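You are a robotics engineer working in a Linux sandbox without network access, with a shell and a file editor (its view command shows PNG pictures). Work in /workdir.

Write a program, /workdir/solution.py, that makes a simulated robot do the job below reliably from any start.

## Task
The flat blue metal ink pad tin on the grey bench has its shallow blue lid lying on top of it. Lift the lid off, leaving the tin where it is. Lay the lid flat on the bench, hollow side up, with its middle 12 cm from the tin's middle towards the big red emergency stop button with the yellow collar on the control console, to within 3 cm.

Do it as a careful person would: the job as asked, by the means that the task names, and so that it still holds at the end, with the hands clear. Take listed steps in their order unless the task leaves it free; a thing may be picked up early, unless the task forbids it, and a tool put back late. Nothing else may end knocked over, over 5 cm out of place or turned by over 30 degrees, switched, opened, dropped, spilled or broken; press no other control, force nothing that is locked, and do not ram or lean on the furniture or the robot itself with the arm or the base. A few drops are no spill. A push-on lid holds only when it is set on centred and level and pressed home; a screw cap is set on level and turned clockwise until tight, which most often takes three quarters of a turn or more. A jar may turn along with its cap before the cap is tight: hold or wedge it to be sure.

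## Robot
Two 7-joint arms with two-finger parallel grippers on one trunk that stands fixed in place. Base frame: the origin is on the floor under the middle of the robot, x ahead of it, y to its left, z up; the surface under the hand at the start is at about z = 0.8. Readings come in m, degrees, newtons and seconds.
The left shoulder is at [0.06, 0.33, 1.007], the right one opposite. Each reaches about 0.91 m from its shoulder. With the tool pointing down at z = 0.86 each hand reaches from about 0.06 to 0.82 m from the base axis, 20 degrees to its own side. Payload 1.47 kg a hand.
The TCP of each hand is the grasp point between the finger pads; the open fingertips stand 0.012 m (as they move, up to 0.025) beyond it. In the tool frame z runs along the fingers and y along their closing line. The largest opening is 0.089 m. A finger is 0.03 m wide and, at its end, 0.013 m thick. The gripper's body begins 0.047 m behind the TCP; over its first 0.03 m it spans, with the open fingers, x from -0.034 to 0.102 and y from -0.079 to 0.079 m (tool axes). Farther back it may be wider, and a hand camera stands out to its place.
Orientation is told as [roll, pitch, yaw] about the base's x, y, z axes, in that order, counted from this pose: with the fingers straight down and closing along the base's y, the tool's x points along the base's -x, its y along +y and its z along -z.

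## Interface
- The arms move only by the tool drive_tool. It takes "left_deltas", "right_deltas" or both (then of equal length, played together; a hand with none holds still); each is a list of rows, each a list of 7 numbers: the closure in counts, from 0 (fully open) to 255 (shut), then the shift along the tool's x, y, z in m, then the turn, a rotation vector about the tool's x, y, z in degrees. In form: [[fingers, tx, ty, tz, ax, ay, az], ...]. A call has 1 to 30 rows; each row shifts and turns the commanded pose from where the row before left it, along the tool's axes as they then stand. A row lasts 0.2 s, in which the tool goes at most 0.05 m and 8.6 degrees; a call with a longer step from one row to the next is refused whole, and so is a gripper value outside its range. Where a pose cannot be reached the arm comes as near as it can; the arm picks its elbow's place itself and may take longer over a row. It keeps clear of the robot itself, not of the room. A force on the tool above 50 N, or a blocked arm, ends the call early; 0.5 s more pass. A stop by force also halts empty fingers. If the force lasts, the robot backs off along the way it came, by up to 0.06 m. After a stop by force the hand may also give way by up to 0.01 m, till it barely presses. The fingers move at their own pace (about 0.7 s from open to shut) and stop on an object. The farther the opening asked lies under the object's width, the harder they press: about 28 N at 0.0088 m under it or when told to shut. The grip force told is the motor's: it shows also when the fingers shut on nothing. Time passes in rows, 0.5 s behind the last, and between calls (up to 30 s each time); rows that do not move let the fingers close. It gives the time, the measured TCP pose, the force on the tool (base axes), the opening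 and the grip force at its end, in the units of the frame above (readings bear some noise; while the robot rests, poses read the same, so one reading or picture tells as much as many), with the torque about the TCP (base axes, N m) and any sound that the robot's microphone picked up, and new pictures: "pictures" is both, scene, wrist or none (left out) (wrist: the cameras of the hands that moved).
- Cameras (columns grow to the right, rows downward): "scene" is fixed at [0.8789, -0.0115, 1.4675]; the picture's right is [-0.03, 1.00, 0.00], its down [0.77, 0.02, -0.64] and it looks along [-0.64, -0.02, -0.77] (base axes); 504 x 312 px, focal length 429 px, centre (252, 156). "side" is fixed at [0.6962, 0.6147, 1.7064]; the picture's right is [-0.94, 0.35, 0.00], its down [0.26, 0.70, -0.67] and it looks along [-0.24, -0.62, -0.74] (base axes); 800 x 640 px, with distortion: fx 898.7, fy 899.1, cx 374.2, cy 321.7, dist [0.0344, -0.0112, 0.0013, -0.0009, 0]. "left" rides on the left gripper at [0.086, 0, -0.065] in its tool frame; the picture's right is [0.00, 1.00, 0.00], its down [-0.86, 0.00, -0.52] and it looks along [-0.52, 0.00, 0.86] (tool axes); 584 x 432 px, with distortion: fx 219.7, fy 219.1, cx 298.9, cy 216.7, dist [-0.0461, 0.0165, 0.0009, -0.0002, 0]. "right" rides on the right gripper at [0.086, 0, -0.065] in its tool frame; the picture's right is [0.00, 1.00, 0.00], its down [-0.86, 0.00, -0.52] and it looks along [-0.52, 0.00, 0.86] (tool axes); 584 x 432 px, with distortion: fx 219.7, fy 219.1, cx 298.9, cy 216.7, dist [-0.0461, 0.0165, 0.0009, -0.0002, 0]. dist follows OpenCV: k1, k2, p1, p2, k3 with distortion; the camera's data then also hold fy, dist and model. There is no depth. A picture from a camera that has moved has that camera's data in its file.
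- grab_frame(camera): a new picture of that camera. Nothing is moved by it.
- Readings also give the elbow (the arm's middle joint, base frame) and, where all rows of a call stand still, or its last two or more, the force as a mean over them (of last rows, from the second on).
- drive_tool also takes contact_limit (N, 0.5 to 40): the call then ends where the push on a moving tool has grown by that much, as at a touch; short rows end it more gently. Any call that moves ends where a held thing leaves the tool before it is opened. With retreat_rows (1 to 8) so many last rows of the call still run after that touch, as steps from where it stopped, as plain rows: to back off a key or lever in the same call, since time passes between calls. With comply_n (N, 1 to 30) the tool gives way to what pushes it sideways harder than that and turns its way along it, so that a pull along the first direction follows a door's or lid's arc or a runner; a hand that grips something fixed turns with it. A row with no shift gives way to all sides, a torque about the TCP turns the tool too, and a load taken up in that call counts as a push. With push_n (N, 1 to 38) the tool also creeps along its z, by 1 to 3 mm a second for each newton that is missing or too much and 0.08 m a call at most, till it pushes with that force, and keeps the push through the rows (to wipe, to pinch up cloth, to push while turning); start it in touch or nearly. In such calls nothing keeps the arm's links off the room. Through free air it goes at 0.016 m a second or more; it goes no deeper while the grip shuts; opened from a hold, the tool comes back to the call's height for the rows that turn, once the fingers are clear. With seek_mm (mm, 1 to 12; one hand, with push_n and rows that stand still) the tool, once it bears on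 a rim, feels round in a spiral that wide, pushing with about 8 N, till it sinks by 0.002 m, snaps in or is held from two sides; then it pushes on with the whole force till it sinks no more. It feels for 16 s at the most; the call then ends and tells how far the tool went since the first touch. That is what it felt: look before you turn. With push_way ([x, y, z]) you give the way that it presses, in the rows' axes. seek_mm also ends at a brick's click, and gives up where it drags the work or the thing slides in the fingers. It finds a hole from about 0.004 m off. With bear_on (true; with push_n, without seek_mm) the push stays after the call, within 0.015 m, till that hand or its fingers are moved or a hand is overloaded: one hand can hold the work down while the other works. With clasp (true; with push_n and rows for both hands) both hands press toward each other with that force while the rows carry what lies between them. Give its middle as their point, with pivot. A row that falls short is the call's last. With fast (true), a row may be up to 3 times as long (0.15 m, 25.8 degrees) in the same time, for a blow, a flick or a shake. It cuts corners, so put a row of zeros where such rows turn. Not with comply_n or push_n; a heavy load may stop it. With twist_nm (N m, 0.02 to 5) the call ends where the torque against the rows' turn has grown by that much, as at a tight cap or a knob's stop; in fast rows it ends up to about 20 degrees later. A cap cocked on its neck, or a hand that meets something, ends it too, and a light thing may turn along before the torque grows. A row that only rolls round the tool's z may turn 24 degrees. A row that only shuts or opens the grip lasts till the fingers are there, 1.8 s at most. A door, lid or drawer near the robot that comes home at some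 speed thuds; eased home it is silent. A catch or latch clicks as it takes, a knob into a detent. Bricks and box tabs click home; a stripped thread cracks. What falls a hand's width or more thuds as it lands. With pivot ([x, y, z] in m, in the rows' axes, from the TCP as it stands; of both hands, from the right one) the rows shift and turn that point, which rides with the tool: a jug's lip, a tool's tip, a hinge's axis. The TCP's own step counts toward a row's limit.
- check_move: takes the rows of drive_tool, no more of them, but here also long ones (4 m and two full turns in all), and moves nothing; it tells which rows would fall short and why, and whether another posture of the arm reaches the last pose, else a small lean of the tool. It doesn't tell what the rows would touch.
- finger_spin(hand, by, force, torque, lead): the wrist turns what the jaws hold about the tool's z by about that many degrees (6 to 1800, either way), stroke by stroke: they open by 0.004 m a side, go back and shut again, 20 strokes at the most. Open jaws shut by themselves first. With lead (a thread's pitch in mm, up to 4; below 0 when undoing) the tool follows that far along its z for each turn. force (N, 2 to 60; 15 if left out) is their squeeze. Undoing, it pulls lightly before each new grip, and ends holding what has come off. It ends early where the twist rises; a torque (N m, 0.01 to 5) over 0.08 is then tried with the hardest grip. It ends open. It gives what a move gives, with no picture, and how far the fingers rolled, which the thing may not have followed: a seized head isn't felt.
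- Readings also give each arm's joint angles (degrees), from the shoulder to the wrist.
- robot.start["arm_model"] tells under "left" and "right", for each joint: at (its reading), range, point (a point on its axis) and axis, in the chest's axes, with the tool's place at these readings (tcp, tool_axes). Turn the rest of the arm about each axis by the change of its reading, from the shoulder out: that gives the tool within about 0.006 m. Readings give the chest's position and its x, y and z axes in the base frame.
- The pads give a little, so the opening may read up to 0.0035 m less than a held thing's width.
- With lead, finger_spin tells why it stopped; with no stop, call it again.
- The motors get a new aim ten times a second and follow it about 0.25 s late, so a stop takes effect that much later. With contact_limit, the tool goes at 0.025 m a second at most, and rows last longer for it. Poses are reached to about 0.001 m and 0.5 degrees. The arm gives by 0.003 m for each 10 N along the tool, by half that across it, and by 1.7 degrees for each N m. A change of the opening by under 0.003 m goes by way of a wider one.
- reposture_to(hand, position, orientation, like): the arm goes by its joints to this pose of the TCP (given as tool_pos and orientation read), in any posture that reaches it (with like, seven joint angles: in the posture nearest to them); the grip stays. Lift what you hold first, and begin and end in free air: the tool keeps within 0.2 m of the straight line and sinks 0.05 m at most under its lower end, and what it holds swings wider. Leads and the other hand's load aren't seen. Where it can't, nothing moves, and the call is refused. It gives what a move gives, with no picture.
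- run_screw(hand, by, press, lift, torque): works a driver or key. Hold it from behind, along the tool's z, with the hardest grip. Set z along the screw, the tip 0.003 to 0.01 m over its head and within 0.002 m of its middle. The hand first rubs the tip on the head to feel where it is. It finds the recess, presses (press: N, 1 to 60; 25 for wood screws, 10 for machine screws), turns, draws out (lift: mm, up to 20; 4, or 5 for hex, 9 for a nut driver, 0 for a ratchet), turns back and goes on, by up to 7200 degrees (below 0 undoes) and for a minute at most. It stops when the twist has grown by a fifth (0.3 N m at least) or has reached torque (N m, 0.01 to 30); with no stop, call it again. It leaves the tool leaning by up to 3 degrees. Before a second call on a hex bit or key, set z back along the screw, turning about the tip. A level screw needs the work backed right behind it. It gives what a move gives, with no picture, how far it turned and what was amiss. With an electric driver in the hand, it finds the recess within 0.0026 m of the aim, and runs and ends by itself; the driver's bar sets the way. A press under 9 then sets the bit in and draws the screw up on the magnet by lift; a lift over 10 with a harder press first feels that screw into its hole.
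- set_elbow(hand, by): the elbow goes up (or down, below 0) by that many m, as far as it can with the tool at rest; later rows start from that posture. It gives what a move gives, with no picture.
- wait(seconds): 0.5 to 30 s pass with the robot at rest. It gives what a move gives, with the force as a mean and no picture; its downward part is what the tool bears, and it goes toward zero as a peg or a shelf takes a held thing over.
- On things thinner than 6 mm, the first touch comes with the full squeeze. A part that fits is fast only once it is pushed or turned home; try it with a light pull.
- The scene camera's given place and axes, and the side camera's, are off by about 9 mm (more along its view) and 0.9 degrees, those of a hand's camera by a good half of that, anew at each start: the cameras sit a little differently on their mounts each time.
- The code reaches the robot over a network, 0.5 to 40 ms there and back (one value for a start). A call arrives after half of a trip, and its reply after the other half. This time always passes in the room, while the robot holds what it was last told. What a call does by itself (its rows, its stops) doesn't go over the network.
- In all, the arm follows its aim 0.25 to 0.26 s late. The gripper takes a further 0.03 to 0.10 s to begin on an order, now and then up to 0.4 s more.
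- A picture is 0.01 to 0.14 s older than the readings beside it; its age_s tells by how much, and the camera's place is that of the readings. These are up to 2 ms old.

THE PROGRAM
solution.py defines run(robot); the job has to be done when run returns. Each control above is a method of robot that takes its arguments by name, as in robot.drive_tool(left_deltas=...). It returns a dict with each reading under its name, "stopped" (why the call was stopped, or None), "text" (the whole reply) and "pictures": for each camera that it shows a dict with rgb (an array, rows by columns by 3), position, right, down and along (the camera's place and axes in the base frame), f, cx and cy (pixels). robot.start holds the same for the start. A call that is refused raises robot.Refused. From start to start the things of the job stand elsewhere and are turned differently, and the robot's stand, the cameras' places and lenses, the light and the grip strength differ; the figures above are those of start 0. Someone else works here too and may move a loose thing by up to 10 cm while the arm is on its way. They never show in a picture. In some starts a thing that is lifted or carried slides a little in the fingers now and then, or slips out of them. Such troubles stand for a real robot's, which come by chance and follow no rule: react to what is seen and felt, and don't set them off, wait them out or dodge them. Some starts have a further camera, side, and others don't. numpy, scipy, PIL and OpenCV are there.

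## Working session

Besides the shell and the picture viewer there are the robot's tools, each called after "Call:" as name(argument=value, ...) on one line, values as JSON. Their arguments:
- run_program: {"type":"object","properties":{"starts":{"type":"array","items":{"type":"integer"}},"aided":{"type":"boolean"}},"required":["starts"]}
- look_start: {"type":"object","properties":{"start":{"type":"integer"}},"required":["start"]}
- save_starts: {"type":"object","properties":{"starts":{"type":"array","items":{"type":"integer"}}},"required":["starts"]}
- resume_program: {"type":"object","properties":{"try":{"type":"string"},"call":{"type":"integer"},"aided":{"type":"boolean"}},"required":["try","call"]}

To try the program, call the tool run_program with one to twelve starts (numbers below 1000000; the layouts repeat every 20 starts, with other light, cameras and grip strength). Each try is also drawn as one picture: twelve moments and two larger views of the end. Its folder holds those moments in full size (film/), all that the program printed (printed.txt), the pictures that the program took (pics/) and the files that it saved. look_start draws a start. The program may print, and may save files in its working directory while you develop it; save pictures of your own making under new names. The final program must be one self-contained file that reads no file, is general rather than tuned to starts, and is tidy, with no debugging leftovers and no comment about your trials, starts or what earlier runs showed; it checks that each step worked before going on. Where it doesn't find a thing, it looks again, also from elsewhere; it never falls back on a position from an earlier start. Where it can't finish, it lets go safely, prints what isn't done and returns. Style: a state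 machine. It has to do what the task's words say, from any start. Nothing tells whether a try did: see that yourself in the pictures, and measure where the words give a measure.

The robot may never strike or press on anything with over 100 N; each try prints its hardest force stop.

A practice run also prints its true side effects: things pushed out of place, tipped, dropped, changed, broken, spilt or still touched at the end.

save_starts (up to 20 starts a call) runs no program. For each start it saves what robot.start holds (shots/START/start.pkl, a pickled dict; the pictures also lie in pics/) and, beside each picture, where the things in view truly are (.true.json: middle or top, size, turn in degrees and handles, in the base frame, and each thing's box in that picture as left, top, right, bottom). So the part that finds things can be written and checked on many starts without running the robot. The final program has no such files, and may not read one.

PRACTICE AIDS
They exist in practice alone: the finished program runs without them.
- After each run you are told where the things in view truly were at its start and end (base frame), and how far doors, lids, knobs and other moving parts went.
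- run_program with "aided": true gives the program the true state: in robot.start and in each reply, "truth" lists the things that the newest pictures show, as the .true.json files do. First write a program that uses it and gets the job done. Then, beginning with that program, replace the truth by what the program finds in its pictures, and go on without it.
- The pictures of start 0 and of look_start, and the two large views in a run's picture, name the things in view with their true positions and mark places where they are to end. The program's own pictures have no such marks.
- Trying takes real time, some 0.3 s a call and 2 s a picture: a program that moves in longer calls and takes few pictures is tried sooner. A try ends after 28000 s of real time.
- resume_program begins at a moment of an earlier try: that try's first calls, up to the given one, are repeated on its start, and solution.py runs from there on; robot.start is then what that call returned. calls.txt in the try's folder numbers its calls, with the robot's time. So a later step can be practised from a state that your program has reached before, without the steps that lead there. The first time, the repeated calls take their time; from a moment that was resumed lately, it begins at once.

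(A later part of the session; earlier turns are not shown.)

View /workdir/runs/015_start604782/film.png

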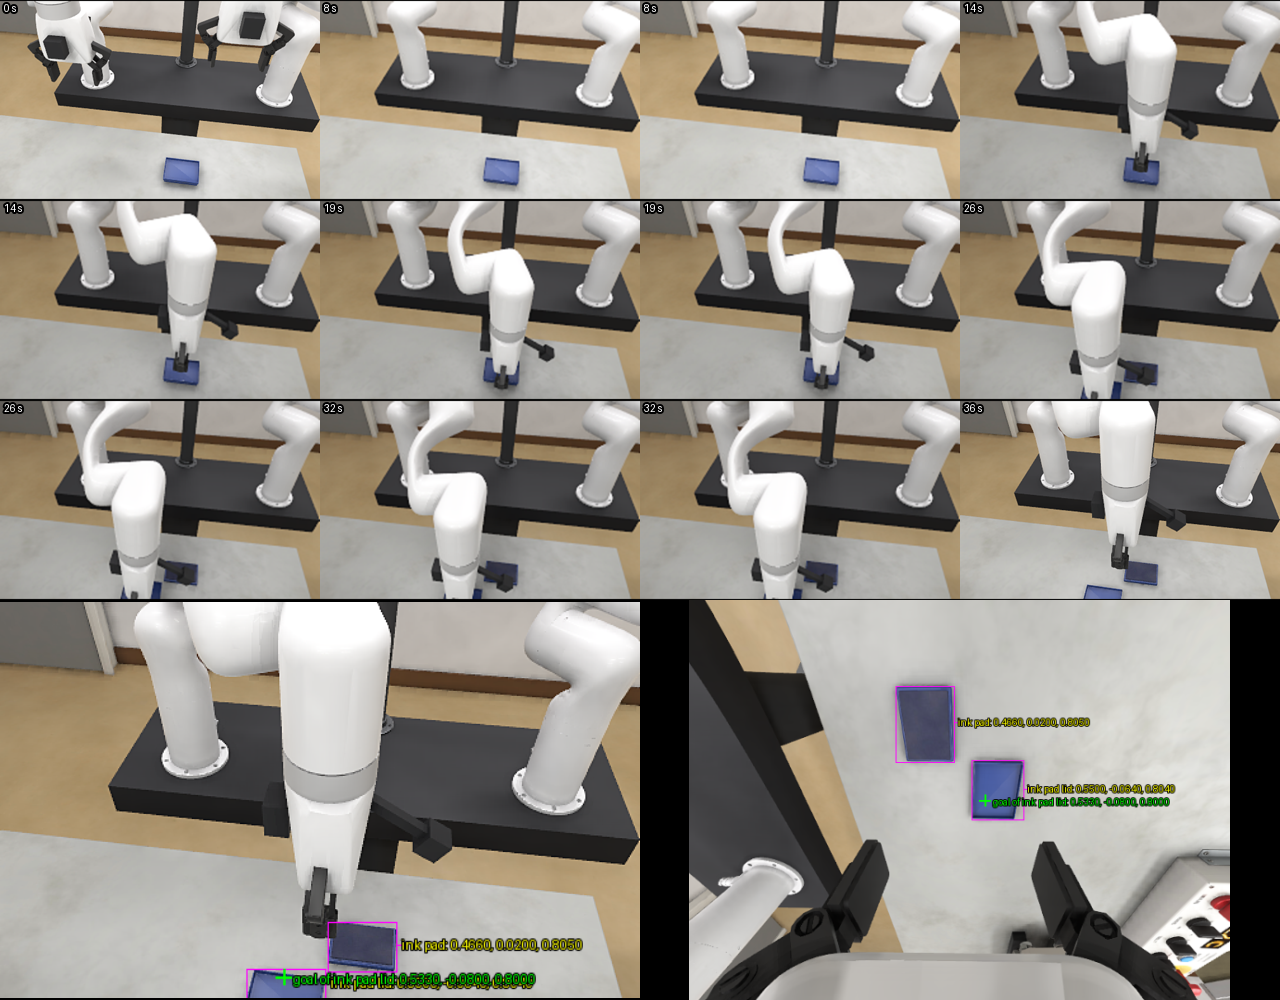

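View /workdir/ends015.png

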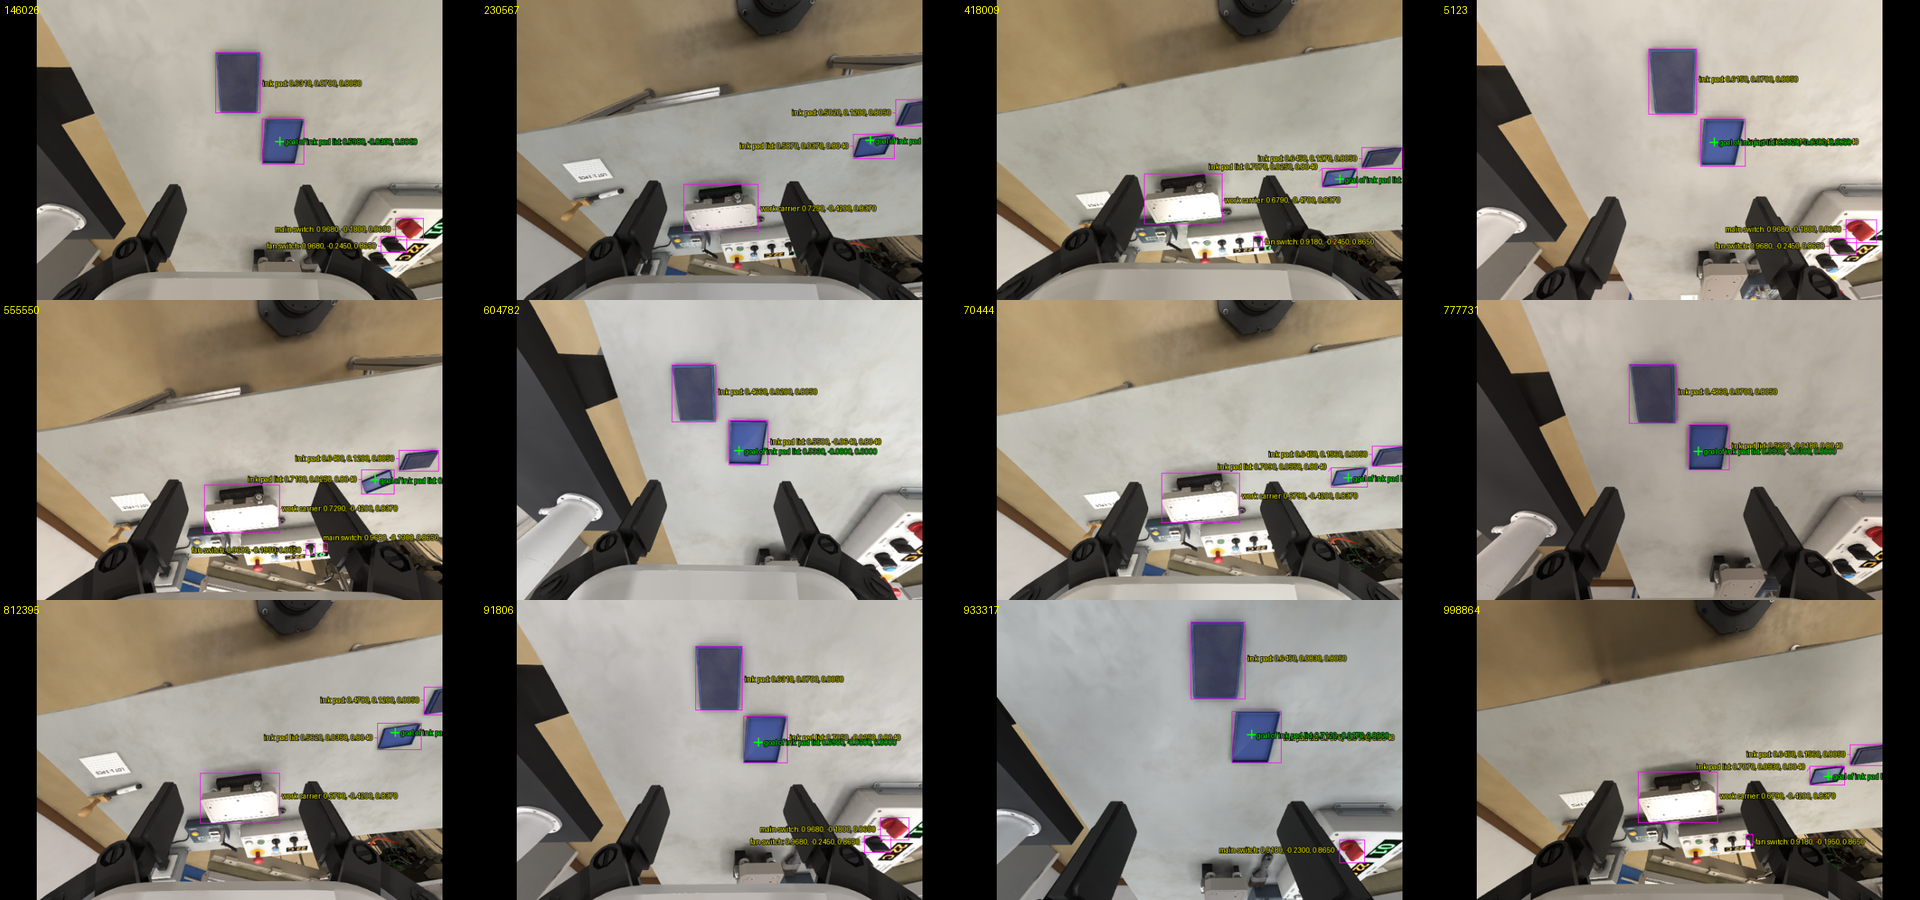

